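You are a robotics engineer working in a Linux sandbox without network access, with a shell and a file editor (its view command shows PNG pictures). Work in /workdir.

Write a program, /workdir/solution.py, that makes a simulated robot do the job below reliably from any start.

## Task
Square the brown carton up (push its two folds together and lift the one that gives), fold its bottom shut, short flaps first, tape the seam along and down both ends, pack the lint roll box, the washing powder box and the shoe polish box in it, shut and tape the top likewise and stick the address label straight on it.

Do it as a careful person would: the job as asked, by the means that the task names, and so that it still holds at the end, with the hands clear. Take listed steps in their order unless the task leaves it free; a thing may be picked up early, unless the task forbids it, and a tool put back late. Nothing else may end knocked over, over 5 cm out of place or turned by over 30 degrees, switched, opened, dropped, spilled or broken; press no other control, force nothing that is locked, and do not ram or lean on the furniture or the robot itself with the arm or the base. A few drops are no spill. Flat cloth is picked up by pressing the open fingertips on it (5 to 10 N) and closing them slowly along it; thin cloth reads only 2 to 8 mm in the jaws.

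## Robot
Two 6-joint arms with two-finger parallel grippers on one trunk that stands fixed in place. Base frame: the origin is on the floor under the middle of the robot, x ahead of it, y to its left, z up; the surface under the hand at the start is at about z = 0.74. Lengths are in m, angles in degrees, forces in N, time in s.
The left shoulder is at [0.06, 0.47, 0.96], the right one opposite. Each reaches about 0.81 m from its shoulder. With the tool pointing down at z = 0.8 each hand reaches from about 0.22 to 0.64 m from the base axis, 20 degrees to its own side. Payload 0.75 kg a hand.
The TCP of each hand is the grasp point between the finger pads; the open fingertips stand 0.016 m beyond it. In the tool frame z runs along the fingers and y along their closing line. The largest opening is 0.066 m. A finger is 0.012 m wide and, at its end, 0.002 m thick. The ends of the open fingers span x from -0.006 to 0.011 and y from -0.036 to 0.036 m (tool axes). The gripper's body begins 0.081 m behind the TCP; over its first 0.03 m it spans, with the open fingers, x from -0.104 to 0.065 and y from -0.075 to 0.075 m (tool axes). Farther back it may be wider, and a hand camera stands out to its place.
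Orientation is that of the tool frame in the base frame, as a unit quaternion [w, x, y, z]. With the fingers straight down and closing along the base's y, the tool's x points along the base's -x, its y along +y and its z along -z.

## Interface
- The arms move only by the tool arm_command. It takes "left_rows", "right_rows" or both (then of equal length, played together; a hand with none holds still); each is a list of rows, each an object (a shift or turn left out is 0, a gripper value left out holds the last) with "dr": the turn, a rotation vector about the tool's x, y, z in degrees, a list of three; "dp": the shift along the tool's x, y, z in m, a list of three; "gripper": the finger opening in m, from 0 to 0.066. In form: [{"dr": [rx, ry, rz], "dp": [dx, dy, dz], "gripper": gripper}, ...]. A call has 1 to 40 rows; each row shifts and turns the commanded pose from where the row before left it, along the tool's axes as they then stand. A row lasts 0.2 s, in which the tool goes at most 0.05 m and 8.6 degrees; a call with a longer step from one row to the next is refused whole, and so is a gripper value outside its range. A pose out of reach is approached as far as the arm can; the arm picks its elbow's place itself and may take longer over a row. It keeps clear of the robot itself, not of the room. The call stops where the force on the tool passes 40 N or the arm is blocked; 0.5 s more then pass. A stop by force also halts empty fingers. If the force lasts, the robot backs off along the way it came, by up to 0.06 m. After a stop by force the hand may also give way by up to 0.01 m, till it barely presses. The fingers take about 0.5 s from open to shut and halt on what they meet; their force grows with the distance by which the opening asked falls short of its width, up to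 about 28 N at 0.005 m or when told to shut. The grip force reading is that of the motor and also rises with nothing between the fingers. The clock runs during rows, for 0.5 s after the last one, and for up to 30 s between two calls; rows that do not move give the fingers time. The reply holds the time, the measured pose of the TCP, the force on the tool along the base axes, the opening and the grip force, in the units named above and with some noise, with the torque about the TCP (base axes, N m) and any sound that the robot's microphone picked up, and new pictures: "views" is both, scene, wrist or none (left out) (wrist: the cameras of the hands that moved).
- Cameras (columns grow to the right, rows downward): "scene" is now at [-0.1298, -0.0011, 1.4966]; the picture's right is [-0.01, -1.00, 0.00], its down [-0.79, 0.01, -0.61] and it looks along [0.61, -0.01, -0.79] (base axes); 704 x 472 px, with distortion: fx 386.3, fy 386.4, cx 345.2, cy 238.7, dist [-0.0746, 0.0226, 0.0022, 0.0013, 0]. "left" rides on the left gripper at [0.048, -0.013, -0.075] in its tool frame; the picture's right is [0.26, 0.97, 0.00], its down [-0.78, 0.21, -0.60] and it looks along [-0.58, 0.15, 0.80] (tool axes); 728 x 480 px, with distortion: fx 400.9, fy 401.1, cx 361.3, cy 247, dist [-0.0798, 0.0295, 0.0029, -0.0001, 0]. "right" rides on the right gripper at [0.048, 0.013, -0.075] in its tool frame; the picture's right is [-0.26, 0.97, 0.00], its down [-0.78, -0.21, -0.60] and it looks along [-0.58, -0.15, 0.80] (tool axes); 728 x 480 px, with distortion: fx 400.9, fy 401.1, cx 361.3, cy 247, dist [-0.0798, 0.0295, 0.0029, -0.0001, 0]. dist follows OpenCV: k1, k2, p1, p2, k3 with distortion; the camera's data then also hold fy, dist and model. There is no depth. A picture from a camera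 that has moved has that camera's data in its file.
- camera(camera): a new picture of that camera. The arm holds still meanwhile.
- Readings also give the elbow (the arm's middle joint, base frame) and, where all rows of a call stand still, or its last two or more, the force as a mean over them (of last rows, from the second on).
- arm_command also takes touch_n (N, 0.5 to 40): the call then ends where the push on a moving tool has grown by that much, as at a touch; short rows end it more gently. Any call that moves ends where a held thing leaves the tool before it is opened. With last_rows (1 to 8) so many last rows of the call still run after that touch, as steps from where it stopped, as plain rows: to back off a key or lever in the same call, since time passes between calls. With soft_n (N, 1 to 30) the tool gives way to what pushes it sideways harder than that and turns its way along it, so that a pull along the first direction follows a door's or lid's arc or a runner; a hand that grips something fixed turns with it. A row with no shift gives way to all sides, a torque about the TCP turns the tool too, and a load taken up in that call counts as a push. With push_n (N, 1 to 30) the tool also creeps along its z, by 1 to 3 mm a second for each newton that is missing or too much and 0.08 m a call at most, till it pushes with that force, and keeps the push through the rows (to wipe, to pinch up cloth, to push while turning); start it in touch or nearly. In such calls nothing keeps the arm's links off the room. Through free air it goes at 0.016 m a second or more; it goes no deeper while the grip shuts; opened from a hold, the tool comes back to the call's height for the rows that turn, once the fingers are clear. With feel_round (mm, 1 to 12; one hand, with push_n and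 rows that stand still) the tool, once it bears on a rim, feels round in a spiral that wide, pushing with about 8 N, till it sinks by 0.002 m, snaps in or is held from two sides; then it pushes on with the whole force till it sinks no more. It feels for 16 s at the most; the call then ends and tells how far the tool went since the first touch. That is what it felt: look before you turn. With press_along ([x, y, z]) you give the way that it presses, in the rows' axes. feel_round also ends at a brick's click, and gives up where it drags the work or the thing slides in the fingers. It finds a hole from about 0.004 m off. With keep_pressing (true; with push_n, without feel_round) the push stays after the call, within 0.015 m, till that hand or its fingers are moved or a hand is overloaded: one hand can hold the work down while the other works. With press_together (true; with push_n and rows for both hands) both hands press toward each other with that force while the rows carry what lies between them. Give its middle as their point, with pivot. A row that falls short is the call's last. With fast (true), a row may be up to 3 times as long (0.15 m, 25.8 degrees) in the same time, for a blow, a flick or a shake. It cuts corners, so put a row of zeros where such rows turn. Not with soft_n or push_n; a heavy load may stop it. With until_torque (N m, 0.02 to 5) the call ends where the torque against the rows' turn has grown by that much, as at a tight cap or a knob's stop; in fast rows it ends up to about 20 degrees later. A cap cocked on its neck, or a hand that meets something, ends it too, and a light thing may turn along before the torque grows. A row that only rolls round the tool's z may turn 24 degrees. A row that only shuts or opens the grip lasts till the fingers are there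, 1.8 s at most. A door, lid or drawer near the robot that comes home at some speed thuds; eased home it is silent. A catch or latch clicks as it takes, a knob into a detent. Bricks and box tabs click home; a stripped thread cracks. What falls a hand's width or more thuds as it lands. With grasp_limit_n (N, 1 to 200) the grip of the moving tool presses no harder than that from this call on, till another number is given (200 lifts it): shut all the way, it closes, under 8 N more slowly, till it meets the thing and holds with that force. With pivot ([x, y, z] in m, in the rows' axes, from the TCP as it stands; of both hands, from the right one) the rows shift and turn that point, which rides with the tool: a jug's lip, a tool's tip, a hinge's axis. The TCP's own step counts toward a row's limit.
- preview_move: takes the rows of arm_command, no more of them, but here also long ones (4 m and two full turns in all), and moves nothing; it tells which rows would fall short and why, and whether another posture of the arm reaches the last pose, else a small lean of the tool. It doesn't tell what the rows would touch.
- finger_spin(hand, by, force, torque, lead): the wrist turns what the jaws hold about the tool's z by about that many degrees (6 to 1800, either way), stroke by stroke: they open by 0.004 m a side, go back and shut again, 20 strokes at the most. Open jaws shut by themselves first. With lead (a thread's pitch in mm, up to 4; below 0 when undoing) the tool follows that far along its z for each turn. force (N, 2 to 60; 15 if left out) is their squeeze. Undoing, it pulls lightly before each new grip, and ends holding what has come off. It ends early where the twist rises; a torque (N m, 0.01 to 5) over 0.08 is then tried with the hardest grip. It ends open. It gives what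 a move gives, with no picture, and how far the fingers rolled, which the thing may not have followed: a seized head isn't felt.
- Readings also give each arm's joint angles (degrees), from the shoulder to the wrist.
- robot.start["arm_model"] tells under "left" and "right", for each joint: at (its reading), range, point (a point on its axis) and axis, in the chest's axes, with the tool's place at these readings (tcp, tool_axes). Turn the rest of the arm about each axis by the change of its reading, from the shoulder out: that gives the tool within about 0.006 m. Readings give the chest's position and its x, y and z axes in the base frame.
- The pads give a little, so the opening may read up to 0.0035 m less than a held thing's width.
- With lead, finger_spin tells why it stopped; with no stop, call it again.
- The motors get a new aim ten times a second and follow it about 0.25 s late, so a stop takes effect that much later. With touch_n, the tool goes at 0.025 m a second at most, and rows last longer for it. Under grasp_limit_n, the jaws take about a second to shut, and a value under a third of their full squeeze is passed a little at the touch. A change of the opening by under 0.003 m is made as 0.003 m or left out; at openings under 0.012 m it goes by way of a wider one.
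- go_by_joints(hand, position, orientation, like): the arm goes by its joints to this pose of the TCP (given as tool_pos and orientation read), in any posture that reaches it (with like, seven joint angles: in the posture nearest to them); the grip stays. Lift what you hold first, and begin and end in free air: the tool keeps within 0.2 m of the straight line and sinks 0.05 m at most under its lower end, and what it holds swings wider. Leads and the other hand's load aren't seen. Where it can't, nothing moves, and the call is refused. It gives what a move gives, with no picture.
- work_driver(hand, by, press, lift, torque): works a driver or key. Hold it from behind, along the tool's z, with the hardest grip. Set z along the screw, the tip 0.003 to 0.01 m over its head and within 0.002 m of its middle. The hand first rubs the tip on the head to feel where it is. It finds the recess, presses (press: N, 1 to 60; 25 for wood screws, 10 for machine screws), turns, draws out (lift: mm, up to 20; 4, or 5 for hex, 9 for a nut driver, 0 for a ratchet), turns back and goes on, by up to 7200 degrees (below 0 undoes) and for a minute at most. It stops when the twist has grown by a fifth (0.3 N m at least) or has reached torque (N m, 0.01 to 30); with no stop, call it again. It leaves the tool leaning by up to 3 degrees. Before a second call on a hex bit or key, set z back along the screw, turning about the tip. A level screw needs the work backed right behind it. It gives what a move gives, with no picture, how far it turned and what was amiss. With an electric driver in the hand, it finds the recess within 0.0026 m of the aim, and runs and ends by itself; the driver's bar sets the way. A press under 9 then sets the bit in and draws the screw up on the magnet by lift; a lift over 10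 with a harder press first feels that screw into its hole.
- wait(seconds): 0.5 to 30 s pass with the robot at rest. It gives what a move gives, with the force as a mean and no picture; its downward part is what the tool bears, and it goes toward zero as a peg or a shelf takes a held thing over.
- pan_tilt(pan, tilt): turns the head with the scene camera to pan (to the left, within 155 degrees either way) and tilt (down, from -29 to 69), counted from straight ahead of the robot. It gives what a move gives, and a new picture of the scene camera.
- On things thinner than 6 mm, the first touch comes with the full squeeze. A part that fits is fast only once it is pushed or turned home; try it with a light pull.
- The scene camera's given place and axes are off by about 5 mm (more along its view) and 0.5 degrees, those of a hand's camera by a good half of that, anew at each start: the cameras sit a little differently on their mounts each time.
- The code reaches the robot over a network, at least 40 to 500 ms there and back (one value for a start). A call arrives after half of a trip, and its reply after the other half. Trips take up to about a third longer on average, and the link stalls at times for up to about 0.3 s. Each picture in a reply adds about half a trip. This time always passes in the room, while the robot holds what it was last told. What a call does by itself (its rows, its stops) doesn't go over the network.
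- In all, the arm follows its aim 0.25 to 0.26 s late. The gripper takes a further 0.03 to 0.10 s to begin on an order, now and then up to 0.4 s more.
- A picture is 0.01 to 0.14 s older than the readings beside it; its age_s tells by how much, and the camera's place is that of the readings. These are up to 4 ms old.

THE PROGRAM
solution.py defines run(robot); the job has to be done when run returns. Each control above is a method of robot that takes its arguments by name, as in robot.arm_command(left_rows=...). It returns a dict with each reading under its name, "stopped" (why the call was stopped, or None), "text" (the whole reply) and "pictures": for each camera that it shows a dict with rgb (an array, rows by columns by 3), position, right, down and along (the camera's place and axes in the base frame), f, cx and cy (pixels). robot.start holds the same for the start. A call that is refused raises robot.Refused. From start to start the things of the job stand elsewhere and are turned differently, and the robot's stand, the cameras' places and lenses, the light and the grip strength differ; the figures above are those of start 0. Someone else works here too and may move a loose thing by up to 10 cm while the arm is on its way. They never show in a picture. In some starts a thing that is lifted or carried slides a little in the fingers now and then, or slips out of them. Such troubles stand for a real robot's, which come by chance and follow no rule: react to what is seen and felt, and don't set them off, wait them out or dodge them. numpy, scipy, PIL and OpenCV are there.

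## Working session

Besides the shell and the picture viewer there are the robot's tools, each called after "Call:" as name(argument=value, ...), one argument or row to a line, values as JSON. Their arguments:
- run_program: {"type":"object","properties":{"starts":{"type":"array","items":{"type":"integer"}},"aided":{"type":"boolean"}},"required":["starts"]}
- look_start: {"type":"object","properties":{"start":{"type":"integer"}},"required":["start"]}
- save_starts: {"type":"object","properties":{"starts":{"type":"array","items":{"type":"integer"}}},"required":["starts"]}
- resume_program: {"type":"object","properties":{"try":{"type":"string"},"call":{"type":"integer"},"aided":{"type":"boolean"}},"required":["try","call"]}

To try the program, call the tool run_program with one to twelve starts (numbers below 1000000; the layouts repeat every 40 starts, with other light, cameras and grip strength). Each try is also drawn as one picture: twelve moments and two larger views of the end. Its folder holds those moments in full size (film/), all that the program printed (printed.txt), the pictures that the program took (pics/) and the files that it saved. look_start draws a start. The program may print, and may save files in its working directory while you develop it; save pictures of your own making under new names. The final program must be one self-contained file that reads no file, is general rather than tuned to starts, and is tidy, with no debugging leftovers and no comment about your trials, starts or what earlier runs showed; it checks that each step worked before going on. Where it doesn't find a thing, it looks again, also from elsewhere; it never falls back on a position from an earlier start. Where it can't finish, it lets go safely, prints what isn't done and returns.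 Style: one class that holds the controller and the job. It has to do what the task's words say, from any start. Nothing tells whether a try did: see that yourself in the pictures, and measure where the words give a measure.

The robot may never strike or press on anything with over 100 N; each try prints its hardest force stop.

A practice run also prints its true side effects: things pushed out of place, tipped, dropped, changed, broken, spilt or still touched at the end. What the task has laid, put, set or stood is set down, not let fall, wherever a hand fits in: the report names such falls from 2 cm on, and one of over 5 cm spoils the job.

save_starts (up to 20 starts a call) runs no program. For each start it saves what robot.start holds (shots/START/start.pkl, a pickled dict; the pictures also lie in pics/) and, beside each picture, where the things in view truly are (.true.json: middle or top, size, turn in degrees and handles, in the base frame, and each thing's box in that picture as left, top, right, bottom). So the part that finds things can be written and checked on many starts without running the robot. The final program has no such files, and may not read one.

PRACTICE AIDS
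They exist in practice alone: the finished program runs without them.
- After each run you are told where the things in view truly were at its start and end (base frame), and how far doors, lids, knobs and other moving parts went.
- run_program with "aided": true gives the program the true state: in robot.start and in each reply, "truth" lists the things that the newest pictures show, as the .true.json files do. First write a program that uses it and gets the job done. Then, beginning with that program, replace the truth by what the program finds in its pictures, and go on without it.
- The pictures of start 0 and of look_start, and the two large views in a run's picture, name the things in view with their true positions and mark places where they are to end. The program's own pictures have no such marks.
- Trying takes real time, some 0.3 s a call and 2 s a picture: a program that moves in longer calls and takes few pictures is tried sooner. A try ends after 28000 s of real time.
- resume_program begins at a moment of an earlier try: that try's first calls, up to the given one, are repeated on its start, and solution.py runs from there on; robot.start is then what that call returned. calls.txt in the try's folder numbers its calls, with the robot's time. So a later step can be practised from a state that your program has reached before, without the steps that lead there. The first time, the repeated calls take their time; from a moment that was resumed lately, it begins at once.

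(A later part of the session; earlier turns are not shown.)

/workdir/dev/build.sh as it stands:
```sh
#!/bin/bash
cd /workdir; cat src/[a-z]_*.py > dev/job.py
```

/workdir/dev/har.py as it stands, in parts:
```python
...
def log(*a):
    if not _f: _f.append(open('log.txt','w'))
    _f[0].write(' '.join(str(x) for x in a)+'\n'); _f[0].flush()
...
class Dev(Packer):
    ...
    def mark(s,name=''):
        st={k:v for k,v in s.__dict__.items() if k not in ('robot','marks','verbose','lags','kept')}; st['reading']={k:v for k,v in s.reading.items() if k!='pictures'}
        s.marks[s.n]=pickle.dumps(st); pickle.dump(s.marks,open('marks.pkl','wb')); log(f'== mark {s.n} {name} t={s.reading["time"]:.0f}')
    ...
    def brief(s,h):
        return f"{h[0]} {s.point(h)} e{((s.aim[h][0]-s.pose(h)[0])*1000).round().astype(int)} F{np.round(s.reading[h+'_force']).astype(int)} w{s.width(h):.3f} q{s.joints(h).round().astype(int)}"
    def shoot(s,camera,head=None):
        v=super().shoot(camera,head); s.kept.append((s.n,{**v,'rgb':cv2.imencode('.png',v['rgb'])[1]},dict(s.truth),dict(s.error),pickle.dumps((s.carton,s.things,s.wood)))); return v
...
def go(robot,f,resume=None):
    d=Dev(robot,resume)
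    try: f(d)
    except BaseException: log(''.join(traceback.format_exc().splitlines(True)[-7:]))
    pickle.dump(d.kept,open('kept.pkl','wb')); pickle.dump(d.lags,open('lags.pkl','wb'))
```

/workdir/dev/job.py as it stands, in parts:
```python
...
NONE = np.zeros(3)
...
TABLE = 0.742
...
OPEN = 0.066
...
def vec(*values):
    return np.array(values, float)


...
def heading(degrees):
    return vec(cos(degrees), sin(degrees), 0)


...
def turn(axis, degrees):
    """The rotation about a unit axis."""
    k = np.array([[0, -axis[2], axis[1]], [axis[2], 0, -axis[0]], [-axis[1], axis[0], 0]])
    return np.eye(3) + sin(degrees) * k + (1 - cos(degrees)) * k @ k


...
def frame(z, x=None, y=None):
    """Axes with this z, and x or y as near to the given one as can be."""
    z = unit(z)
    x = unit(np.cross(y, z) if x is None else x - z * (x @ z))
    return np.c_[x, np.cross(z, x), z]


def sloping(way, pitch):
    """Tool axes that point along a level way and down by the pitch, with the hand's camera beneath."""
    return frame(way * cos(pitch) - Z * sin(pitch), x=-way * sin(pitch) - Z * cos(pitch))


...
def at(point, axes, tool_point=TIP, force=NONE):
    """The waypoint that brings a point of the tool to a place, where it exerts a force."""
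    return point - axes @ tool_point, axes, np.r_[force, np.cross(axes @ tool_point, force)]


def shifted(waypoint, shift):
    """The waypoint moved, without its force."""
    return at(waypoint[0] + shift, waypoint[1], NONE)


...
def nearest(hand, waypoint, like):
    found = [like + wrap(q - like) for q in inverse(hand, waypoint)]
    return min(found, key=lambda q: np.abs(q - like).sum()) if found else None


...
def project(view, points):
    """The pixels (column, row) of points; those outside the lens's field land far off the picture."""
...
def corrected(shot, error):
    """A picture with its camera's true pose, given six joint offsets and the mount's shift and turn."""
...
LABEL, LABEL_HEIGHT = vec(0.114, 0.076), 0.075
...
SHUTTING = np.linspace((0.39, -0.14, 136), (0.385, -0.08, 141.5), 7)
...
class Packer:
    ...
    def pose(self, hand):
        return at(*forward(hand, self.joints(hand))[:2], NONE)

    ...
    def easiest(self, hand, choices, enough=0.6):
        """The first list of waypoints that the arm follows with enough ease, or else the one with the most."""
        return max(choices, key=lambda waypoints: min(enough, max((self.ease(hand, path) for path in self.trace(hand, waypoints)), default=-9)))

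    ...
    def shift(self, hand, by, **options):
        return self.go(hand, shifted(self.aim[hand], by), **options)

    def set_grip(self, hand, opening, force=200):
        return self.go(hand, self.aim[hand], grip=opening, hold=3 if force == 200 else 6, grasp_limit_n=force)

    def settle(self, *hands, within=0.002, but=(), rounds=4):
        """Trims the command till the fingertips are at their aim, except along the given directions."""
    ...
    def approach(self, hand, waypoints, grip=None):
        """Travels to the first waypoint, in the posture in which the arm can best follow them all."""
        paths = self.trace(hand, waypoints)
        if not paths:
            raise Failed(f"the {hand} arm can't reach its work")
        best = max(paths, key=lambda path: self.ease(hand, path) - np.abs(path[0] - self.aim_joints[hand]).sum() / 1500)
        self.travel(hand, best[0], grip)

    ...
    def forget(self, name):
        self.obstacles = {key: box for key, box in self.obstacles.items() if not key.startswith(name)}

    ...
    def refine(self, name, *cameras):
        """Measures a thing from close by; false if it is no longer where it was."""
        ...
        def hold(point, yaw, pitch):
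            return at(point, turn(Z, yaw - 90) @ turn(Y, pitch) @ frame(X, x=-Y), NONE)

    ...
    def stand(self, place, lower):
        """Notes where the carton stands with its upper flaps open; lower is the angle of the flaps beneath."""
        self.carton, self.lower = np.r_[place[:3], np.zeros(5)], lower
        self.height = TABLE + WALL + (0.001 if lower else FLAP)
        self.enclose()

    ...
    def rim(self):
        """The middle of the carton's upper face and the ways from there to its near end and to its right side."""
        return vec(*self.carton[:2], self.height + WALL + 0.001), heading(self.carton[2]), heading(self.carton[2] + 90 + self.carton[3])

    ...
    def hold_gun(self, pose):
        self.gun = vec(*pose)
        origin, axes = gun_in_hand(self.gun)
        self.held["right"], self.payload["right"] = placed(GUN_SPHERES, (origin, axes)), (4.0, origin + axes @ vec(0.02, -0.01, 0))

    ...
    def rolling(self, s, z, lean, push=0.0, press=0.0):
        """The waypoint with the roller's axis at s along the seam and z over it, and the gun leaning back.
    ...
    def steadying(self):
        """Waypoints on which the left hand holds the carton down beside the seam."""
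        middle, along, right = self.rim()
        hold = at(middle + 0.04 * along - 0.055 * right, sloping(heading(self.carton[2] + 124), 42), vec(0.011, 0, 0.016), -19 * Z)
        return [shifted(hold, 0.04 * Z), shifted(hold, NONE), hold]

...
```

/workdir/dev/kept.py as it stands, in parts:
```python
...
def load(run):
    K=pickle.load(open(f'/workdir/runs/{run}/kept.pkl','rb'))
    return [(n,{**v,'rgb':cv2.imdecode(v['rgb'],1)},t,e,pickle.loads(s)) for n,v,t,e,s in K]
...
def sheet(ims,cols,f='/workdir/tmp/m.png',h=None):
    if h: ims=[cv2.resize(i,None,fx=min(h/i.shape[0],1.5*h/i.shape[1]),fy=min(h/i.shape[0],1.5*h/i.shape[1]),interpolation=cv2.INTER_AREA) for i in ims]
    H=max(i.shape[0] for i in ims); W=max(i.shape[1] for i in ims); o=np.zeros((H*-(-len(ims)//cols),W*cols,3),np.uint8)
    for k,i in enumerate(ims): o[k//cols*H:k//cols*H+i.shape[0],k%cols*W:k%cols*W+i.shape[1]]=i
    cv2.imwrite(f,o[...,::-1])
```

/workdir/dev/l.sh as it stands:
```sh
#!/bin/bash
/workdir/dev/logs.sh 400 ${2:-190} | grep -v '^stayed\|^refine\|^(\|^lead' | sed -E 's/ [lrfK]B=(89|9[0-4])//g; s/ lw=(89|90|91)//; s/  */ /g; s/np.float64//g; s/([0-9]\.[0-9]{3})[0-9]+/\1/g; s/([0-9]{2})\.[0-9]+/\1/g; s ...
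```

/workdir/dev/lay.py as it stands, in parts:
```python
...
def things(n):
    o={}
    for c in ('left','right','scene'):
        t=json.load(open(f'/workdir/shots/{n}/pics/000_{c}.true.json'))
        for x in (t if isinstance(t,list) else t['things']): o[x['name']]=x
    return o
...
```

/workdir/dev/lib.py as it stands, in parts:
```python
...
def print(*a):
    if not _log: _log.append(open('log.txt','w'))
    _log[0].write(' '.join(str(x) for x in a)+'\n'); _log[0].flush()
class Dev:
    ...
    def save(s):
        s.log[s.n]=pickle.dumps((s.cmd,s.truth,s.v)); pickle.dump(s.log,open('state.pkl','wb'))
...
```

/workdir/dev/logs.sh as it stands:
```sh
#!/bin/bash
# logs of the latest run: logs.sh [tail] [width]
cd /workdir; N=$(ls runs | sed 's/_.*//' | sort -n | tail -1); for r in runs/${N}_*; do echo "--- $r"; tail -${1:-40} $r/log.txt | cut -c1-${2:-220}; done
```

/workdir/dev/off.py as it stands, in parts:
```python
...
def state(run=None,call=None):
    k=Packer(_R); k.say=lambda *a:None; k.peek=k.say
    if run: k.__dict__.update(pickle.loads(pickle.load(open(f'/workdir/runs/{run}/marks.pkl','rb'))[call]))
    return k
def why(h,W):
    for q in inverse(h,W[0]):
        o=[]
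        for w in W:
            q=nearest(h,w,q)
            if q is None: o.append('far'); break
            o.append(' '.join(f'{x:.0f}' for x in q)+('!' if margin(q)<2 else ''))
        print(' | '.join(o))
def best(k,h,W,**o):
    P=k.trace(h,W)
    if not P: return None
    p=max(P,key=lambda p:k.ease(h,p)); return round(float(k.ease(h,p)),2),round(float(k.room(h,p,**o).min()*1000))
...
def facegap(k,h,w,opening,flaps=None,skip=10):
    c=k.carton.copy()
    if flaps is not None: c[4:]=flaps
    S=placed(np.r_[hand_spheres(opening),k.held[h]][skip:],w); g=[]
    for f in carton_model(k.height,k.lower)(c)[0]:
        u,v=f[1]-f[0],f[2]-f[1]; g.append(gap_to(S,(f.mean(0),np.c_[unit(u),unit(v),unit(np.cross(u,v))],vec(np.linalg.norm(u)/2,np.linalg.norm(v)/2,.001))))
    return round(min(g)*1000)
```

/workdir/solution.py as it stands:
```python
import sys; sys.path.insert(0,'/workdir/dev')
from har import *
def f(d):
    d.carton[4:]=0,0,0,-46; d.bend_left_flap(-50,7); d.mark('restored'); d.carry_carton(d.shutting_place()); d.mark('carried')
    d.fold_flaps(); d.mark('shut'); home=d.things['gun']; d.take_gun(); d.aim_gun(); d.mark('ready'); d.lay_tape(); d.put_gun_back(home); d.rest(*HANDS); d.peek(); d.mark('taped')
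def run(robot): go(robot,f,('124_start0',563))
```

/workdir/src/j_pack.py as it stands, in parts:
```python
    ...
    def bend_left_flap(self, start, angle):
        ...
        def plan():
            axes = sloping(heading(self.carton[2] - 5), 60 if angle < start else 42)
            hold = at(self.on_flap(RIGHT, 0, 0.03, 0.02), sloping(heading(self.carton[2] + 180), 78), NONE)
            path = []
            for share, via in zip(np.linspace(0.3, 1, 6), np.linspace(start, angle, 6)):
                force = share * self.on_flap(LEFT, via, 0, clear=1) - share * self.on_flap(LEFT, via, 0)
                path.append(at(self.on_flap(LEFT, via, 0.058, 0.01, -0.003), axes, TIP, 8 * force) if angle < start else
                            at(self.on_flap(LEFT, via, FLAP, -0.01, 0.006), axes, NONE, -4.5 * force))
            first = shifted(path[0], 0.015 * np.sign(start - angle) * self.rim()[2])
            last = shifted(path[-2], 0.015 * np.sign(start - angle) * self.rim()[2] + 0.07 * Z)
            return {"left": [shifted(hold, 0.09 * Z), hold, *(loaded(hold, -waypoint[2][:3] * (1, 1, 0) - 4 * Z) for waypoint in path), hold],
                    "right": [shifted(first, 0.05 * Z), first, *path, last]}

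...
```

```bash
cd /workdir && dev/l.sh 80 | grep -v heard
```

```text
--- runs/125_start0
#571 T C[.421 .024] y-88 fT=-46
pinch .002
#577 T C[.423 .023] y-88 fT=21
#580 T C[.423 .023] y-88 fT=14
#582 T C[.423 .023] y-88 fT=4
carton [.347 .02 91 .155 . . . -8. ] .178 .178
#589 T C[.423 .023] y-88 fT=4
== mark 589 restored t=1002
#596 T C[.423 .023] y-88 fT=4
pinch .002
pinch .003
#606 T C[.442 -.086 .797] y-45 fT=4 lT=-15
== mark 608 carried t=1035
#613 T C[.443 -.086] y-44 fT=4
#619 T C[.447 -.093] y-44 fT=4 lT=2
#621 T C[.464 -.119] y-44 fT=4 lT=3 rT=2
#623 T C[.454 -.098] y-45 fT=4
#630 l [.377 -.092 .906] e[-2 8 -61] F[-1 -1 1] w0.000 stopped in row 15 (left hand): the force on the tool passed its limit at 40 N (the readings are fro
#631 T C[.454 -.098] y-45 fT=4 lT=2
#642 T C[.454 -.098] y-45 fT=4 lT=2 rT=2
#643 r [.503 -.167 .922] e[-47 42 -71] F[-3 -2 2] w0.000 stopped in row 14 (right hand): the force on the tool passed its limit at 46 N (the readings 
#644 T C[.459 -.085] y-46 fT=4
#646 T C[.45 -.078] y-47 fT=4
#656 T C[.451 -.077] y-46 fT=4 rT=-29
#658 T C[.451 -.077] y-46 fT=4 rT=-28
#661 T C[.451 -.077] y-46 fT=4 rT=-11
== mark 661 far t=1124
REFUSED go_by_joints it found no way there; nothing moved
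#669 T C[.451 -.077] y-46 fT=4 rT=-11
#675 T KT=26 C[.453 -.074] y-46 fT=4 rT=-11
#677 T KT=77 C[.453 -.074] y-46 fT=4 rT=-11
#679 T KT=38 C[.453 -.074] y-46 fT=4 rT=-11
#686 T KT=94 C[.453 -.073] y-46 fT=4 rT=-10
== mark 687 right t=1162
#691 T KT=94 C[.453 -.073] y-46 fT=4 rT=-10
#694 T KT=94 C[.453 -.073] y-46 fT=33 rT=-10
#696 T KT=94 C[.445 -.079] y-41 fT=64 lT=2 rT=-9
#698 T KT=94 C[.445 -.079] y-41 fT=19 lT=-2 rT=-9
#710 T KT=100 C[.445 -.079] y-41 fT=9 lT=-10 rT=-9
== mark 711 shut t=1200
pinch .023
gun [48 -.646 .351 -.012 -.005] .325
#736 T gun sw 48 play .3  [-.171 -.049 .039] lean -1 C [.394 -.136] -41 90 w0.021 e [0 -2 -2]
== mark 736 ready t=1250
#737 T KT=101 C[.444 -.079] y-41 fT=9 lT=-11 rT=-10
#739 T gun sw 48 play .1  [-.165 -.004 .033] lean 15 C [.394 -.136] -41 90 w0.021 e [1 0 -1]
gun [48 .393 -.136 -.01 -.004] .362
#741 T gun sw 48 play .0  [-.165 -.004 .033] lean 15 C [.394 -.136] -41 90 w0.021 e [1 0 -1]
#743 T gun sw 47 play -.1  [-.169 -.006 -.054] lean 17 C [.394 -.136] -41 90 w0.021 e [1 -1 -2]
#749 T gun sw 47 play -6.4  [-.126 -.006 -.018] lean 18 C [.394 -.135] -41 90 w0.023 e [2 -5 0]
#751 T gun sw 47 play -8.6  [-.127 -.007 -.02 ] lean 18 C [.394 -.135] -41 90 w0.024 e [2 -7 -1]
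#753 T gun sw 45 play -10  [-.126 -.015 -.024] lean 17 C [.394 -.135] -41 90 w0.025 e [4 -10 -1]
#755 T gun sw 45 play -10  [-.127 -.015 -.015] lean 17 C [.394 -.135] -41 90 w0.025 e [4 -10 -2]
#757 T gun sw 45 play -8.5  [-.128 -.015 -.004] lean 17 C [.394 -.135] -41 90 w0.024 e [3 -10 -1]
#759 T gun sw 44 play -6.2  [-.127 -.009 -.017] lean 10 C [.394 -.135] -41 90 w0.023 e [-1 2 6]
#761 T gun sw 44 play -9.1  [-.127 -.005 -.027] lean 2 C [.394 -.135] -41 90 w0.024 e [-15 22 9]
== mark 761 half t=1283
gun [46 -9.117 3.975 -.019 -.009] .233
#763 T gun sw 43 play -9.6  [-.128 -.006 -.027] lean 2 C [.394 -.135] -41 90 w0.024 e [-15 22 9]
#771 T gun sw 46 play -13  [-.145 -.013 .042] lean -44 C [.333 -.107] -41 90 w0.027 e [0 0 0]
== mark 771 edge t=1306
#773 T gun sw 47 play 4.5  [.08 -.006 -.015] lean -29 C [.307 -.086] -47 90 w0.020 e [8 -7 -16]
#775 T gun sw 47 play 4.5  [.085 -.006 -.013] lean -29 C [.307 -.086] -47 90 w0.020 e [7 -6 -17]
#777 T gun sw 47 play 4.5  [.091 -.005 -.012] lean -30 C [.307 -.086] -47 90 w0.020 e [5 -6 -18]
#779 T gun sw 47 play 4.1  [.095 -.005 -.008] lean -30 C [.307 -.086] -47 90 w0.020 e [4 -6 -20]
#781 T gun sw 47 play 3.4  [.098 -.005 -.008] lean -31 C [.307 -.086] -47 90 w0.020 e [3 -6 -19]
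#783 T gun sw 48 play 1.8  [.096 -.008 -.023] lean -45 C [.307 -.086] -47 90 w0.020 e [4 -12 -37]
#785 T gun sw 47 play 2.2  [.028 -.012 -.016] lean -52 C [.307 -.086] -47 90 w0.020 e [-4 -8 -20]
#787 T gun sw 48 play 1.8  [.029 -.012 -.045] lean -52 C [.307 -.086] -47 90 w0.020 e [-5 -10 -29]
#789 T gun sw 46 play -4.4  [.093 -.013 -.038] lean -28 C [.307 -.086] -47 90 w0.020 e [5 -9 -29]
#795 T KT=51 C[.363 -.034] y-47 fT=-28 lT=-19 rT=-23
#795 T gun sw .7 play -.3  [-.367 .12 .003] lean -5 C [.307 -.086] -47 90 w0.019 e [3 1 -3]
#796 r [.414 -.388 .907] e[-53 -40 -152] F[-3 -1 -1] w0.000 stopped in row 18 (right hand): the held thing left the tool; the commanded pose is now th
#797 T KT=51 C[.363 -.034] y-47 fT=-28 gun:[.575 -.453 .767] y-33 t176 lT=-19 rT=-23
#804 T KT=51 C[.363 -.034] y-47 fT=-28 lT=-19 rT=-23
== mark 804 taped t=1368
```

```bash
cd /workdir && sed -i 's/axes, NONE, -4.5 \* force/axes, NONE, -2.3 * force/' src/j_pack.py && dev/build.sh && sed -i 's/(-50,7)/(-50,-3)/' solution.py
```

```text
(no output)
```

Call:
resume_program(
  try="124_start0",
  call=563,
  aided=true,
)

```text
start 0: the program ran to its end; ended at 1360 s after 234 calls; force stops 0; side effects: none; picture: runs/126_start0/film.png
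truly, at the start (base frame, m): brown carton middle [0.405, 0.005, 0.742], turned -90.0 degrees; lint roll box middle [0.595, 0.079, 0.763], turned 138.0 degrees; brown carton inside top [0.36, 0.005, 0.818], turned -90.0 degrees; washing powder box middle [0.629, -0.098, 0.76], turned 10.0 degrees; shoe polish box middle [0.6, -0.205, 0.758], turned -177.0 degrees; address label middle [0.55, 0.22, 0.815], turned -90.0 degrees; brown carton back bottom flap middle [0.316, -0.145, 0.751], turned to 0.0 degrees (shut 90.0, open 0.0); brown carton back wall middle [0.405, -0.145, 0.751], turned to 178.0 degrees (shut 90.0, open 0.0); brown carton left bottom flap middle [0.32, 0.04, 0.748], turned to 0.0 degrees (shut 90.0, open 0.0); brown carton front bottom flap middle [0.316, 0.005, 0.742], turned to 0.0 degrees (shut 90.0, open 0.0); brown carton back top flap middle [0.494, -0.145, 0.751], turned to 0.0 degrees (shut 90.0, open 0.0); brown carton left wall middle [0.405, 0.04, 0.748], turned to 2.0 degrees (shut 90.0, open 0.0); brown carton left top flap middle [0.49, 0.04, 0.748], turned to 0.0 degrees (shut 90.0, open 0.0); brown carton front top flap middle [0.494, 0.005, 0.742], turned to 0.0 degrees (shut 90.0, open 0.0); label feeder middle [0.576, 0.22, 0.777], turned -90.0 degrees; red tape gun middle [0.444, -0.403, 0.769], turned 5.0 degrees
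truly, at the end (base frame, m): brown carton middle [0.454, -0.095, 0.792], turned -45.0 degrees; address label middle [0.55, 0.22, 0.815], turned -90.0 degrees; red tape gun middle [0.439, -0.412, 0.769], turned 2.0 degrees; twin castor middle [0.555, 0.482, 0.784], turned -90.0 degrees; twin castor middle [0.635, 0.482, 0.784], turned -90.0 degrees; castor block middle [0.595, 0.53, 0.753], turned -90.0 degrees; brown carton right top flap middle [0.453, -0.203, 0.834], turned to 97.6 degrees (shut 90.0, open 0.0); brown carton back top flap middle [0.374, -0.179, 0.843], turned to 90.2 degrees (shut 90.0, open 0.0); brown carton back wall middle [0.347, -0.206, 0.792], turned to 90.6 degrees (shut 90.0, open 0.0); brown carton right wall middle [0.48, -0.229, 0.792], turned to 89.4 degrees (shut 90.0, open 0.0)
truly, parts that move: brown carton back bottom flap turns from 90 (shut) to 0 (open) degrees: 0 at the start, 0 to 90.1 on the way, 90 at the end; brown carton back wall turns from 90 (shut) to 0 (open) degrees: 178 at the start, 90.4 to 178 on the way, 90.6 at the end; brown carton left bottom flap turns from 90 (shut) to 0 (open) degrees: 0 at the start, 0 to 89.8 on the way, 89.7 at the end; brown carton front bottom flap turns from 90 (shut) to 0 (open) degrees: 0 at the start, 0 to 90.1 on the way, 90 at the end; brown carton back top flap turns from 90 (shut) to 0 (open) degrees: 0 at the start, 0 to 90.8 on the way, 90.2 at the end; brown carton left wall turns from 90 (shut) to 0 (open) degrees: 2 at the start, 2 to 89.6 on the way, 89.4 at the end; brown carton left top flap turns from 90 (shut) to 0 (open) degrees: 0 at the start, -13.8 to 103 on the way, 89.9 at the end; brown carton front top flap turns from 90 (shut) to 0 (open) degrees: 0 at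 the start, -45.5 to 90.2 on the way, 90.2 at the end
```

```bash
cd /workdir && dev/l.sh 90 | sed 's/ C \[[^]]*\] -4. 90//; s/ w0.*//; s/ C\[[^]]*\] y-4.//; s/T gun //' | tr '\n' ';'
```

```text
--- runs/126_start0;#571 T C[.421 .024] y-88 fT=-46;pinch .002;#577 T C[.423 .023] y-88 fT=7;#582 T C[.423 .023] y-88 fT=-9;carton [.346 .02 92 -.113 . . . -8. ] .181 .181;#589 T C[.423 .023] y-88 fT=-9;== mark 589 restored t=1002;#596 T C[.423 .023] y-88 fT=-9;pinch .002;pinch .003;#606 T t91 fT=-9 lT=-14;== mark 608 carried t=1036;#613 T fT=-9;#617 T fT=-9 lT=20;#619 T fT=-9 lT=56;#621 T fT=-9 lT=27;#628 T fT=-9 lT=99;#636 T fT=-9 lT=100;#640 T fT=-9 lT=100 rT=25;#642 T fT=-9 lT=100 rT=88;#644 T fT=-9 lT=100 rT=45;#656 T fT=-9 lT=100 rT=138;#658 T fT=-9 lT=103 rT=172;#661 T fT=-9 lT=103 rT=98;== mark 661 far t=1124;REFUSED go_by_joints it found no way there; nothing moved;#670 T fT=-9 lT=103 rT=98;#674 T KT=30 fT=-9 lT=103 rT=98;#676 T KT=87 fT=-9 lT=103 rT=98;#678 T KT=44 fT=-9 lT=103 rT=98;#684 T KT=91 fT=-9 lT=103 rT=98;== mark 685 right t=1160;REFUSED go_by_joints it found no way there; nothing moved;#691 T KT=90 fT=-9 lT=90 rT=98;#695 T KT=90 fT=22 lT=90 rT=98;#697 T KT=90 fT=84 lT=90 rT=98;#699 T KT=90 fT=41 lT=90 rT=98;#712 T KT=90 fT=88 lT=90 rT=98;== mark 713 shut t=1202;pinch .023;gun [52 -.529 1.698 -.015 -.002] .420;#737 sw 53 play .3  [-.172 -.035 .036] lean -1;== mark 737 ready t=1250;#738 T KT=90 fT=89 lT=90 rT=98;#740 sw 52 play .6  [-.164 -.008 .035] lean 16;gun [53 -.889 .552 -.014 -. ] .465;#742 sw 52 play .5  [-.164 -.007 .035] lean 16;#744 sw 52 play .9  [-.164 -.003 -.047] lean 19;#746 heard: rip rip;#747 sw 53 play -8.4  [-.128 -. -.021] lean 18;#749 sw 52 play -8.4  [-.128 -.003 -.012] lean 18;#751 sw 52 play -7.1  [-.119 -.005 .005] lean 20;#752 heard: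 rip;#753 sw 52 play -3.2  [-.119 -.003 .005] lean 14;#755 sw 52 play -1.6  [-.135 -.003 .014] lean 17;#756 heard: rip;#757 sw 52 play .9  [-.077 -.003 .011] lean 21;#758 heard: rip;#759 sw 52 play 1.6  [-.034 -. .012] lean 21;== mark 759 half t=1278;gun [52 .376 .627 -.015 -.002] .410;#761 sw 52 play 1.6  [-.034 -. .012] lean 21;#768 heard: rip rip rip rip rip;#769 heard: rip rip;#770 sw 52 play -.1  [.097 .004 .011] lean -46;== mark 770 edge t=1304;#772 sw 52 play .4  [.117 .007 .004] lean -45;#774 sw 52 play .4  [.123 .003 -.016] lean -58;#775 heard: rip;#776 sw 53 play 8.9  [.125 .008 -.017] lean -55;#777 heard: rip snap rip;#778 sw 54 play 10  [.126 .012 -.057] lean -54;#780 sw 55 play 10  [.197 .014 -.062] lean -25;#781 heard: snap;#786 T KT=90 fT=90 lT=90 rT=98;#786 sw 24 play -.4  [-.312 .117 .034] lean -24;#788 T KT=90 fT=90 gun:[.439 -.41 .771] y2 t4 lT=90 rT=98;#795 T KT=90 fT=90 lT=90 rT=98;== mark 795 taped t=1360;
```

```bash
cd /workdir && python -c "
from PIL import Image
i=Image.open('runs/126_start0/film.png'); print(i.size); W,H=i.size; i.crop((0,int(H*.56),W,H)).save('tmp/m.png')"; ls runs/126_start0/film
```

```text
(1280, 1000)
00_956s.png
01_1016s.png
02_1057s.png
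03_1102s.png
04_1146s.png
05_1178s.png
06_1253s.png
07_1268s.png
08_1304s.png
09_1310s.png
10_1336s.png
11_1360s.png
```

View /workdir/tmp/m.png

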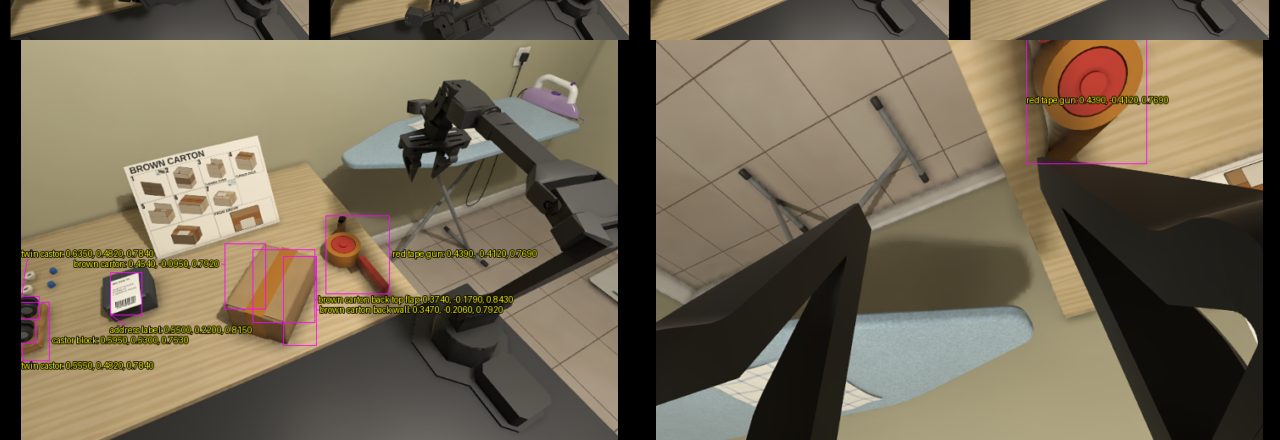

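```bash
cd /workdir && cat > solution.py <<'EOF'
import sys; sys.path.insert(0,'/workdir/dev')
from har import *
def f(d):
    p=d.things['label']; c=vec(*p[:2],TABLE+LABEL_HEIGHT); u=heading(p[2]); v=heading(p[2]+90); m,a,r=d.rim()
    for h,w in (('left',at(c-.09*u+.03*Z,sloping(u,35))),('left',at(c-.04*u+.09*v+.012*Z,sloping(-v,35))),('left',at(m+.2*a+.04*Z,sloping(-a,75))),('right',at(m-.22*a+.05*Z, frame(-Z+.3*a,x=-a)))):
        try: d.approach(h,[w],OPEN); d.shoot(h)
        except Failed as e: log(e)
    log(d.truth['address label'],d.truth.get('label feeder'))
def run(robot): go(robot,f,('126_start0',795))
EOF
cat > dev/pics.py <<'EOF'
from off import *
import glob
run=sys.argv[1]; run=glob.glob(f'/workdir/runs/{run}*')[0].split('/')[-1]; K=load(run); z=float(sys.argv[3]) if len(sys.argv)>3 else .6
I=eval(sys.argv[2]) if len(sys.argv)>2 and sys.argv[2]!='all' else range(len(K)); print([(K[i][0],K[i][1]['camera'][0]) for i in I])
sheet([cv2.resize(K[i][1]['rgb'],None,fx=z,fy=z,interpolation=cv2.INTER_AREA) for i in I],int(sys.argv[4]) if len(sys.argv)>4 else 2)
EOF
```

```text
(no output)
```

Call:
resume_program(
  try="126_start0",
  call=795,
  aided=true,
)

```text
start 0: the program ran to its end; ended at 1390 s after 20 calls; force stops 0; side effects: none; picture: runs/127_start0/film.png
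truly, at the start (base frame, m): brown carton middle [0.405, 0.005, 0.742], turned -90.0 degrees; lint roll box middle [0.595, 0.079, 0.763], turned 138.0 degrees; brown carton inside top [0.36, 0.005, 0.818], turned -90.0 degrees; washing powder box middle [0.629, -0.098, 0.76], turned 10.0 degrees; shoe polish box middle [0.6, -0.205, 0.758], turned -177.0 degrees; address label middle [0.55, 0.22, 0.815], turned -90.0 degrees; brown carton back bottom flap middle [0.316, -0.145, 0.751], turned to 0.0 degrees (shut 90.0, open 0.0); brown carton back wall middle [0.405, -0.145, 0.751], turned to 178.0 degrees (shut 90.0, open 0.0); brown carton left bottom flap middle [0.32, 0.04, 0.748], turned to 0.0 degrees (shut 90.0, open 0.0); brown carton front bottom flap middle [0.316, 0.005, 0.742], turned to 0.0 degrees (shut 90.0, open 0.0); brown carton back top flap middle [0.494, -0.145, 0.751], turned to 0.0 degrees (shut 90.0, open 0.0); brown carton left wall middle [0.405, 0.04, 0.748], turned to 2.0 degrees (shut 90.0, open 0.0); brown carton left top flap middle [0.49, 0.04, 0.748], turned to 0.0 degrees (shut 90.0, open 0.0); brown carton front top flap middle [0.494, 0.005, 0.742], turned to 0.0 degrees (shut 90.0, open 0.0); label feeder middle [0.576, 0.22, 0.777], turned -90.0 degrees; red tape gun middle [0.444, -0.403, 0.769], turned 5.0 degrees
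truly, at the end (base frame, m): brown carton middle [0.453, -0.095, 0.792], turned -45.0 degrees; address label middle [0.55, 0.22, 0.815], turned -90.0 degrees; brown carton left wall middle [0.32, -0.072, 0.792], turned to 89.4 degrees (shut 90.0, open 0.0); brown carton left top flap middle [0.348, -0.099, 0.839], turned to 90.0 degrees (shut 90.0, open 0.0); brown carton right wall middle [0.479, -0.229, 0.792], turned to 89.4 degrees (shut 90.0, open 0.0); brown carton right top flap middle [0.452, -0.203, 0.834], turned to 97.6 degrees (shut 90.0, open 0.0); brown carton left bottom flap middle [0.348, -0.099, 0.745], turned to 89.7 degrees (shut 90.0, open 0.0); red tape gun middle [0.439, -0.411, 0.769], turned 3.0 degrees; brown carton front top flap middle [0.426, -0.123, 0.843], turned to 90.3 degrees (shut 90.0, open 0.0); brown carton back top flap middle [0.373, -0.179, 0.843], turned to 90.2 degrees (shut 90.0, open 0.0); brown carton right bottom flap middle [0.452, -0.203, 0.745], turned to 89.7 degrees (shut 90.0, open 0.0); brown carton back wall middle [0.346, -0.206, 0.792], turned to 90.6 degrees (shut 90.0, open 0.0); leaflet middle [0.809, -0.07, 0.873], turned -90.0 degrees; label feeder middle [0.576, 0.22, 0.777], turned -90.0 degrees
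truly, parts that move: brown carton back bottom flap turns from 90 (shut) to 0 (open) degrees: 0 at the start, 0 to 90.1 on the way, 90 at the end; brown carton back wall turns from 90 (shut) to 0 (open) degrees: 178 at the start, 90.4 to 178 on the way, 90.6 at the end; brown carton left bottom flap turns from 90 (shut) to 0 (open) degrees: 0 at the start, 0 to 89.8 on the way, 89.7 at the end; brown carton front bottom flap turns from 90 (shut) to 0 (open) degrees: 0 at the start, 0 to 90.1 on the way, 90 at the end; brown carton back top flap turns from 90 (shut) to 0 (open) degrees: 0 at the start, 0 to 90.8 on the way, 90.2 at the end; brown carton left wall turns from 90 (shut) to 0 (open) degrees: 2 at the start, 2 to 89.6 on the way, 89.4 at the end; brown carton left top flap turns from 90 (shut) to 0 (open) degrees: 0 at the start, -13.8 to 103 on the way, 90 at the end; brown carton front top flap turns from 90 (shut) to 0 (open) degrees: 0 at the start, -45.5 to 90.3 on the way, 90.3 at the end
```

```bash
cd /workdir && dev/l.sh 10 700; cd dev; python pics.py 127 all .75
```

```text
--- runs/127_start0
{'name': 'address label' 'centre': [.55 .22 .815] 'size': [.076 .114 .0] 'yaw': -90 'tilt': 0 'foot_top_z': [.814 .816]} {'name': 'label feeder' 'centre': [.576 .22 .777] 'size': [.12 .118 .075] 'yaw': -90 'tilt': 0 'foot_top_z': [.74 .815]}
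[(801, 'l'), (807, 'l'), (811, 'l'), (815, 'r')]
```

View /workdir/tmp/m.png

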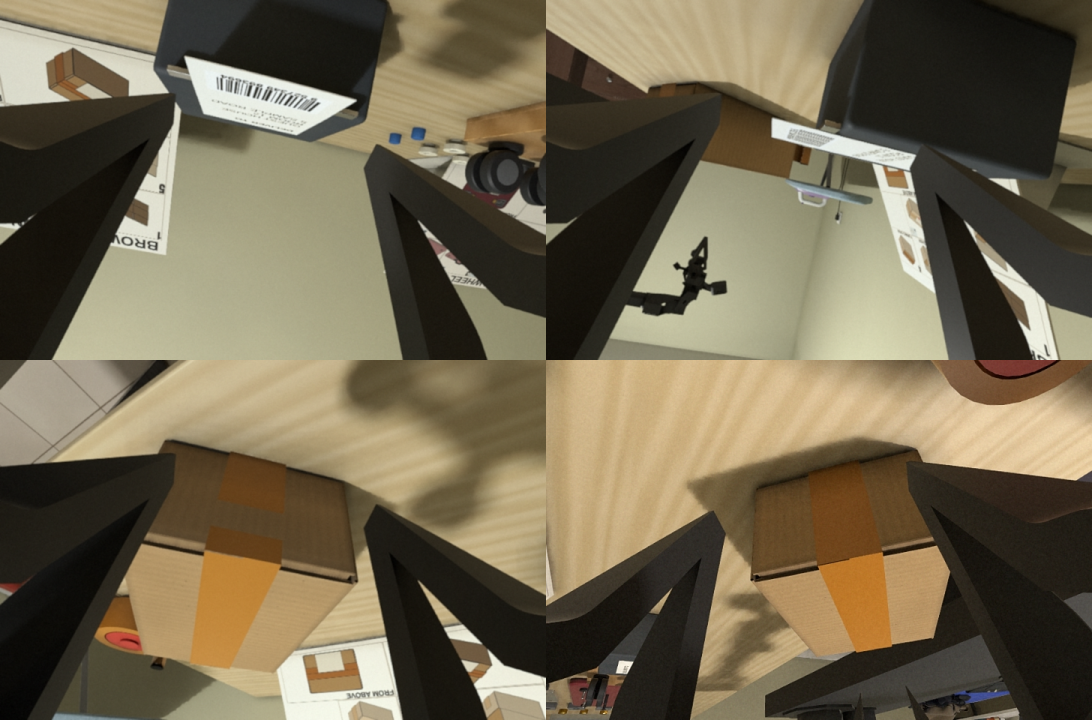

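```bash
cd /workdir && for r in runs/1{0,1}?_start0; do grep -h -B1 -A1 snap $r/log.txt 2>/dev/null | sed 's/  */ /g; s/ grip \[[^]]*\]//; s/ r \[.*heard/ heard/; s/ C .*//; s/T gun //; s/roller s,t,z//; s/np.float64//g' | sed -E 's/([0-9]\.[0-9]{3})[0-9]+/\1/g' | tr '\n' ' ' | cut -c1-330; [ -n "$(grep -l snap $r/log.txt 2>/dev/null)" ] && echo " <$r"; done | grep -v '^$' | tail -12; cat > tmp/p7.py <<'EOF'
import sys; sys.path.insert(0,'/workdir/dev')
from off import *
k=state('126_start0',770); k.forget('gun'); k.forget('label'); end=.126
for S in SHUTTING[[0,-1]]:
 for low in (0,90):
  k.stand(S,low); o=dict(ignore=['carton'])
  k.aim_joints['left']=nearest('left',k.steadying()[-1],k.aim_joints['left'])
  for sw in (47,59):
   k.hold_gun((sw,0,0,-.014,0))
   print(low,sw,[best(k,'right',[k.rolling(end,z,l,-4.8) for z in (-.018,-.056)],**o) for l in (-56,-62,-68,-74)])
K=load('126_start0'); ims=[]
for n,v,t,e,s in K:
  if n in (776,778):
    v=corrected(v,e['scene']); k.carton=s[0]; k.height=.794; m,a,r=k.rim(); u=project(v,m+a*.14).astype(int); ims.append(cv2.resize(v['rgb'][u[1]-60:u[1]+50,u[0]-70:u[0]+60],None,fx=3,fy=3,interpolation=cv2.INTER_CUBIC))
for n,v,t,e,s in K:
  if v['camera']=='left' and n<745: ims.append(cv2.resize(v['rgb'],None,fx=.69,fy=.69))
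sheet(ims[:2]+ims[-1:],3)
EOF
python tmp/p7.py
```

```text
== mark 284 half t=476 #291 heard: snap, rip, rip #292 heard: snap (0.11, 0.011, -45, 0, 2) 
 <runs/104_start0
== mark 285 half t=474 #293 heard: snap (0.104, 0.011, -44, 0.5, 6.5) 
 <runs/105_start0
#307 sw 50.7 play 2.1  [ 0.181 0.005 -0.045] lean -32 #308 heard: snap == mark 309 laid t=519 
 <runs/106_start0
lead -0.003 -0.001 #307 heard: snap, rip (0.126, -0.055, -48, -5.5) -- lead -0.006 0.007 #309 heard: snap (0.176, -0.052, -32) 
 <runs/107_start0
#325 sw 64.2 play -13.1  [0.048 0.002 0.011] lean -48 #326 heard: snap == mark 327 laid t=540 
 <runs/110_start0
#311 sw 60.6 play 10.8  [ 0.203 0.01 -0.06 ] lean -23 #312 heard: snap == mark 313 laid t=529 
 <runs/111_start0
0 47 [(1.0, 37), (1.0, 33), (1.0, 21), (0.98, 11)]
0 59 [(1.0, 37), (1.0, 38), (1.0, 27), (1.0, 17)]
90 47 [(1.0, 37), (1.0, 33), (0.89, 11), (0.44, -18)]
90 59 [(1.0, 37), (1.0, 32), (1.0, 6), (0.96, -20)]
0 47 [(1.0, 27), (1.0, 11), (0.97, -1), (0.56, -8)]
0 59 [(1.0, 35), (1.0, 20), (1.0, 7), (1.0, -3)]
90 47 [(1.0, 27), (0.98, 11), (0.52, -1), None]
90 59 [(1.0, 35), (1.0, 20), (1.0, 6), (0.69, -20)]
```

View /workdir/tmp/m.png

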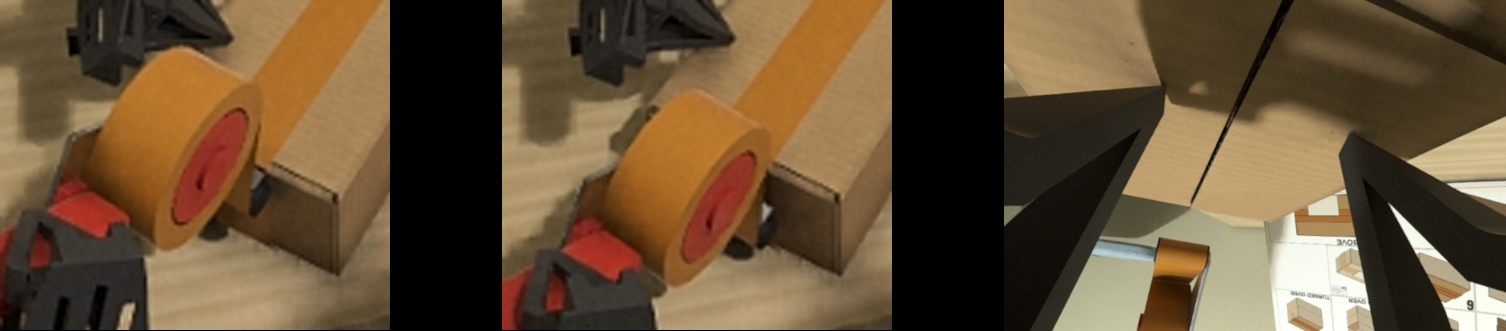

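```bash
cd /workdir && cat > solution.py <<'EOF'
import sys; sys.path.insert(0,'/workdir/dev')
from har import *
def f(d):
    def pk():
        d.shoot('scene',(10,52)); d.shoot('left'); d.shoot('right'); t=d.truth['address label']; log(d.brief('left'),t['centre'],t['yaw'],t['tilt'],t['foot_top_z'],t['size'])
    def path():
        p=d.things['label']; c=vec(*p[:2],TABLE+LABEL_HEIGHT); u=heading(p[2])
        return d.easiest('left',[[at(c-(.04+b)*u,sloping(u,18)@turn(Z,s)) for b in (.05,0)] for s in (90,-90)]),u
    d.approach('right',[at(vec(.49,0,.9),sloping(heading(75),20))],OPEN)
    d.approach('left',path()[0],.03); d.refine('label','left','scene'); P,u=path(); d.go('left',P[0]); d.settle('left'); d.go('left',P[1],step=.008); d.settle('left'); d.mark('at'); pk()
    d.set_grip('left',0); pk(); d.shift('left',.02*Z,step=.005); pk(); d.shift('left',.04*Z,step=.005); pk(); d.shift('left',.04*Z-.04*u,step=.005); pk(); d.mark('up')
def run(robot): go(robot,f,('126_start0',795))
EOF
```

```text
(no output)
```

Call:
resume_program(
  try="126_start0",
  call=795,
  aided=true,
)

```text
start 0: the program ran to its end; ended at 1403 s after 40 calls; force stops 0; side effects: post label is still touched; picture: runs/128_start0/film.png
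truly, at the start (base frame, m): brown carton middle [0.405, 0.005, 0.742], turned -90.0 degrees; lint roll box middle [0.595, 0.079, 0.763], turned 138.0 degrees; brown carton inside top [0.36, 0.005, 0.818], turned -90.0 degrees; washing powder box middle [0.629, -0.098, 0.76], turned 10.0 degrees; shoe polish box middle [0.6, -0.205, 0.758], turned -177.0 degrees; address label middle [0.55, 0.22, 0.815], turned -90.0 degrees; brown carton back bottom flap middle [0.316, -0.145, 0.751], turned to 0.0 degrees (shut 90.0, open 0.0); brown carton back wall middle [0.405, -0.145, 0.751], turned to 178.0 degrees (shut 90.0, open 0.0); brown carton left bottom flap middle [0.32, 0.04, 0.748], turned to 0.0 degrees (shut 90.0, open 0.0); brown carton front bottom flap middle [0.316, 0.005, 0.742], turned to 0.0 degrees (shut 90.0, open 0.0); brown carton back top flap middle [0.494, -0.145, 0.751], turned to 0.0 degrees (shut 90.0, open 0.0); brown carton left wall middle [0.405, 0.04, 0.748], turned to 2.0 degrees (shut 90.0, open 0.0); brown carton left top flap middle [0.49, 0.04, 0.748], turned to 0.0 degrees (shut 90.0, open 0.0); brown carton front top flap middle [0.494, 0.005, 0.742], turned to 0.0 degrees (shut 90.0, open 0.0); label feeder middle [0.576, 0.22, 0.777], turned -90.0 degrees; red tape gun middle [0.444, -0.403, 0.769], turned 5.0 degrees
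truly, at the end (base frame, m): brown carton middle [0.453, -0.095, 0.792], turned -45.0 degrees; address label middle [0.501, 0.221, 0.891], turned -90.0 degrees; brown carton front top flap middle [0.426, -0.123, 0.843], turned to 90.3 degrees (shut 90.0, open 0.0); brown carton left top flap middle [0.348, -0.099, 0.839], turned to 90.0 degrees (shut 90.0, open 0.0); label feeder middle [0.576, 0.22, 0.777], turned -90.0 degrees; brown carton back top flap middle [0.373, -0.179, 0.843], turned to 90.2 degrees (shut 90.0, open 0.0); brown carton left wall middle [0.32, -0.072, 0.792], turned to 89.4 degrees (shut 90.0, open 0.0); brown carton back wall middle [0.346, -0.206, 0.792], turned to 90.6 degrees (shut 90.0, open 0.0); twin castor middle [0.555, 0.482, 0.784], turned -90.0 degrees; leaflet middle [0.809, -0.07, 0.873], turned -90.0 degrees; twin castor middle [0.635, 0.482, 0.784], turned -90.0 degrees; twin castor middle [0.555, 0.558, 0.784], turned -90.0 degrees; castor block middle [0.595, 0.53, 0.753], turned -90.0 degrees; twin castor middle [0.635, 0.558, 0.784], turned -90.0 degrees; red tape gun middle [0.439, -0.411, 0.769], turned 3.0 degrees; bumper cap middle [0.75, 0.46, 0.747], turned -90.0 degrees
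truly, parts that move: brown carton back bottom flap turns from 90 (shut) to 0 (open) degrees: 0 at the start, 0 to 0 on the way, 0 at the end; brown carton back wall turns from 90 (shut) to 0 (open) degrees: 178 at the start, 90.6 to 178 on the way, 90.6 at the end; brown carton left bottom flap turns from 90 (shut) to 0 (open) degrees: 0 at the start, 0 to 0 on the way, 0 at the end; brown carton front bottom flap turns from 90 (shut) to 0 (open) degrees: 0 at the start, 0 to 0 on the way, 0 at the end; brown carton back top flap turns from 90 (shut) to 0 (open) degrees: 0 at the start, 0 to 90.2 on the way, 90.2 at the end; brown carton left wall turns from 90 (shut) to 0 (open) degrees: 2 at the start, 2 to 89.4 on the way, 89.4 at the end; brown carton left top flap turns from 90 (shut) to 0 (open) degrees: 0 at the start, 0 to 90 on the way, 90 at the end; brown carton front top flap turns from 90 (shut) to 0 (open) degrees: 0 at the start, 0 to 90.3 on the way, 90.3 at the end
```

```bash
cd /workdir && dev/logs.sh 14 200; cd dev; python pics.py 128 '[0,3,6,9,12,15,1,4,7,10,13,16]' .36 6
```

```text
--- runs/128_start0
refine label [0.546 0.222 0.135] [-0.003 -0.    -0.124] 0.4888812903379807
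== mark 816 at t=1391
l [0.508 0.222 0.818] e[-2  0 -1] F[0 0 2] w0.030 q[  46   38  119 -125   57   71] [0.55, 0.22, 0.815] -90.0 0 [0.814, 0.816] [0.076, 0.114, 0.0]
l [0.508 0.221 0.822] e[-2  1 -5] F[-7  2 10] w0.000 q[  46   38  119 -125   58   70] [0.551, 0.22, 0.82] -90.0 0 [0.815, 0.825] [0.076, 0.114, 0.0]
l [0.506 0.224 0.835] e[ 1 -2  2] F[ 2 -3 -5] w0.000 q[  46   35  120 -124   56   68] [0.548, 0.222, 0.827] -90.0 13 [0.815, 0.839] [0.076, 0.114, 0.0]
l [0.505 0.226 0.875] e[ 2 -4  2] F[ 3 -3 -4] w0.000 q[  46   28  121 -120   53   62] [0.541, 0.225, 0.851] -89.0 33 [0.823, 0.879] [0.076, 0.114, 0.0]
l [0.465 0.223 0.915] e[ 2 -1  2] F[ 4 -4 -3] w0.000 q[  51   18  127 -112   54   56] [0.501, 0.221, 0.891] -90.0 33 [0.863, 0.919] [0.076, 0.114, 0.0]
== mark 835 up t=1402
[(806, 'l'), (818, 'l'), (822, 'l'), (826, 'l'), (830, 'l'), (834, 'l'), (807, 's'), (819, 'r'), (823, 'r'), (827, 'r'), (831, 'r'), (835, 'r')]
```

View /workdir/tmp/m.png

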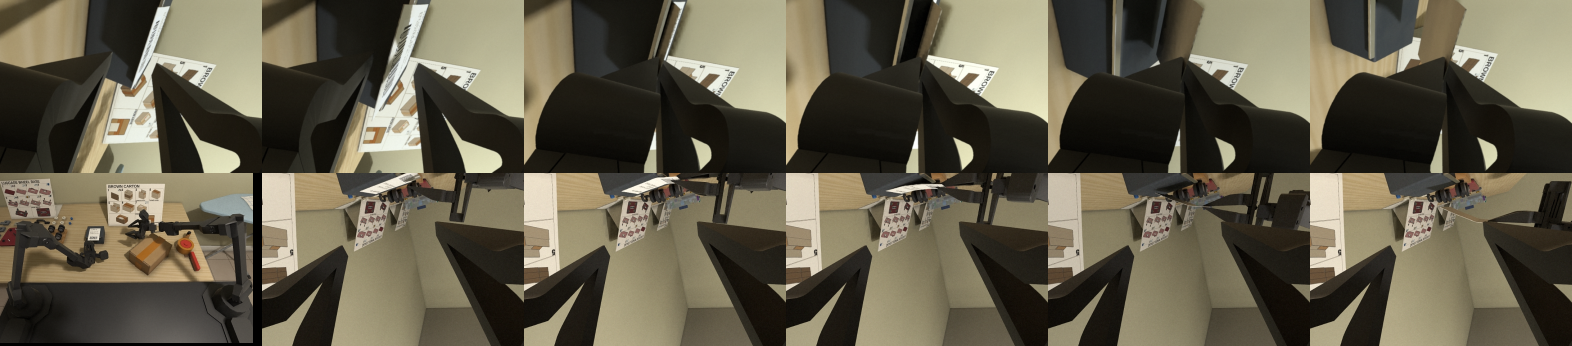

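```bash
cd /workdir && cat > src/k_label.py <<'EOF'

    # The label

    def at_label(self, middle, yaw, hold, lift=0.0, back=0.0, pitch=None):
        """The waypoint that pinches the free end of a label; hold is the hand's skew, pitch and spin."""
        way = heading(yaw + hold[0])
        return at(middle - 0.04 * heading(yaw) + lift * Z - back * way, sloping(way, pitch or hold[1]) @ turn(Z, hold[2]))

    def label_place(self):
        """Where the label belongs: along the seam, on its left."""
        middle, _, right = self.rim()
        return middle - 0.031 * right, self.carton[2] + 180

    def laying(self, hold):
        """Waypoints that set the label's drooping end on the carton and unroll the rest from there."""
        return [self.at_label(*self.label_place(), hold, *stage) for stage in (
            (0.075, -0.013, 12), (0.043, -0.013, 12), (0.03, -0.007, 18), (0.018, -0.002, 24), (0.008, 0, 26))]

    def smoothing(self, offset, *stations):
        """Waypoints that run the right fingertips along the label."""
        middle, yaw = self.label_place()
        axes = sloping(heading(yaw + 135), 50)
        path = [at(middle + turn(Z, yaw) @ vec(s, offset, 0), axes, vec(0.011, 0, 0.016), -5 * Z) for s in stations]
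        return [shifted(path[0], 0.04 * Z), shifted(path[0], NONE), *path, shifted(path[-1], NONE), shifted(path[-1], 0.04 * Z)]
EOF
dev/build.sh; cat > tmp/p7.py <<'EOF'
import sys; sys.path.insert(0,'/workdir/dev')
from off import *
k=state('128_start0',835); print(k.carton,k.pose('left')[1][:,0]); o=dict(ignore=['carton'],partner=False)
for S in SHUTTING[[0,-1]]:
  k.stand(S,90); k.carton[4:]=90
  print([best(k,'left',k.laying((0,18,s)),**o) for s in (90,-90)],[facegap(k,'left',w,0,skip=0) for w in k.laying((0,18,90))],best(k,'right',k.smoothing(0,.05,-.055),**o))
why('left',k.laying((0,18,90)))
EOF
python tmp/p7.py
```

```text
[  0.4008  -0.1499 136.0563  -0.4884  90.      90.      90.      90.    ] [-0.0072  1.      0.0008]
[(0.98, 67), (0.98, 75)] [37, 19, 21, 14, 4] (1.0, 109)
[(1.0, 61), (1.0, 65)] [37, 19, 21, 14, 4] (1.0, 109)
68 31 106 -136 43 61 | 68 36 106 -139 46 65 | 68 35 106 -134 40 61 | 67 34 105 -127 34 55 | 67 34 105 -125 32 53
68 31 106 44 -43 -119 | 68 36 106 41 -46 -115 | 68 35 106 46 -40 -119 | 67 34 105 53 -34 -125 | 67 34 105 55 -32 -127
```

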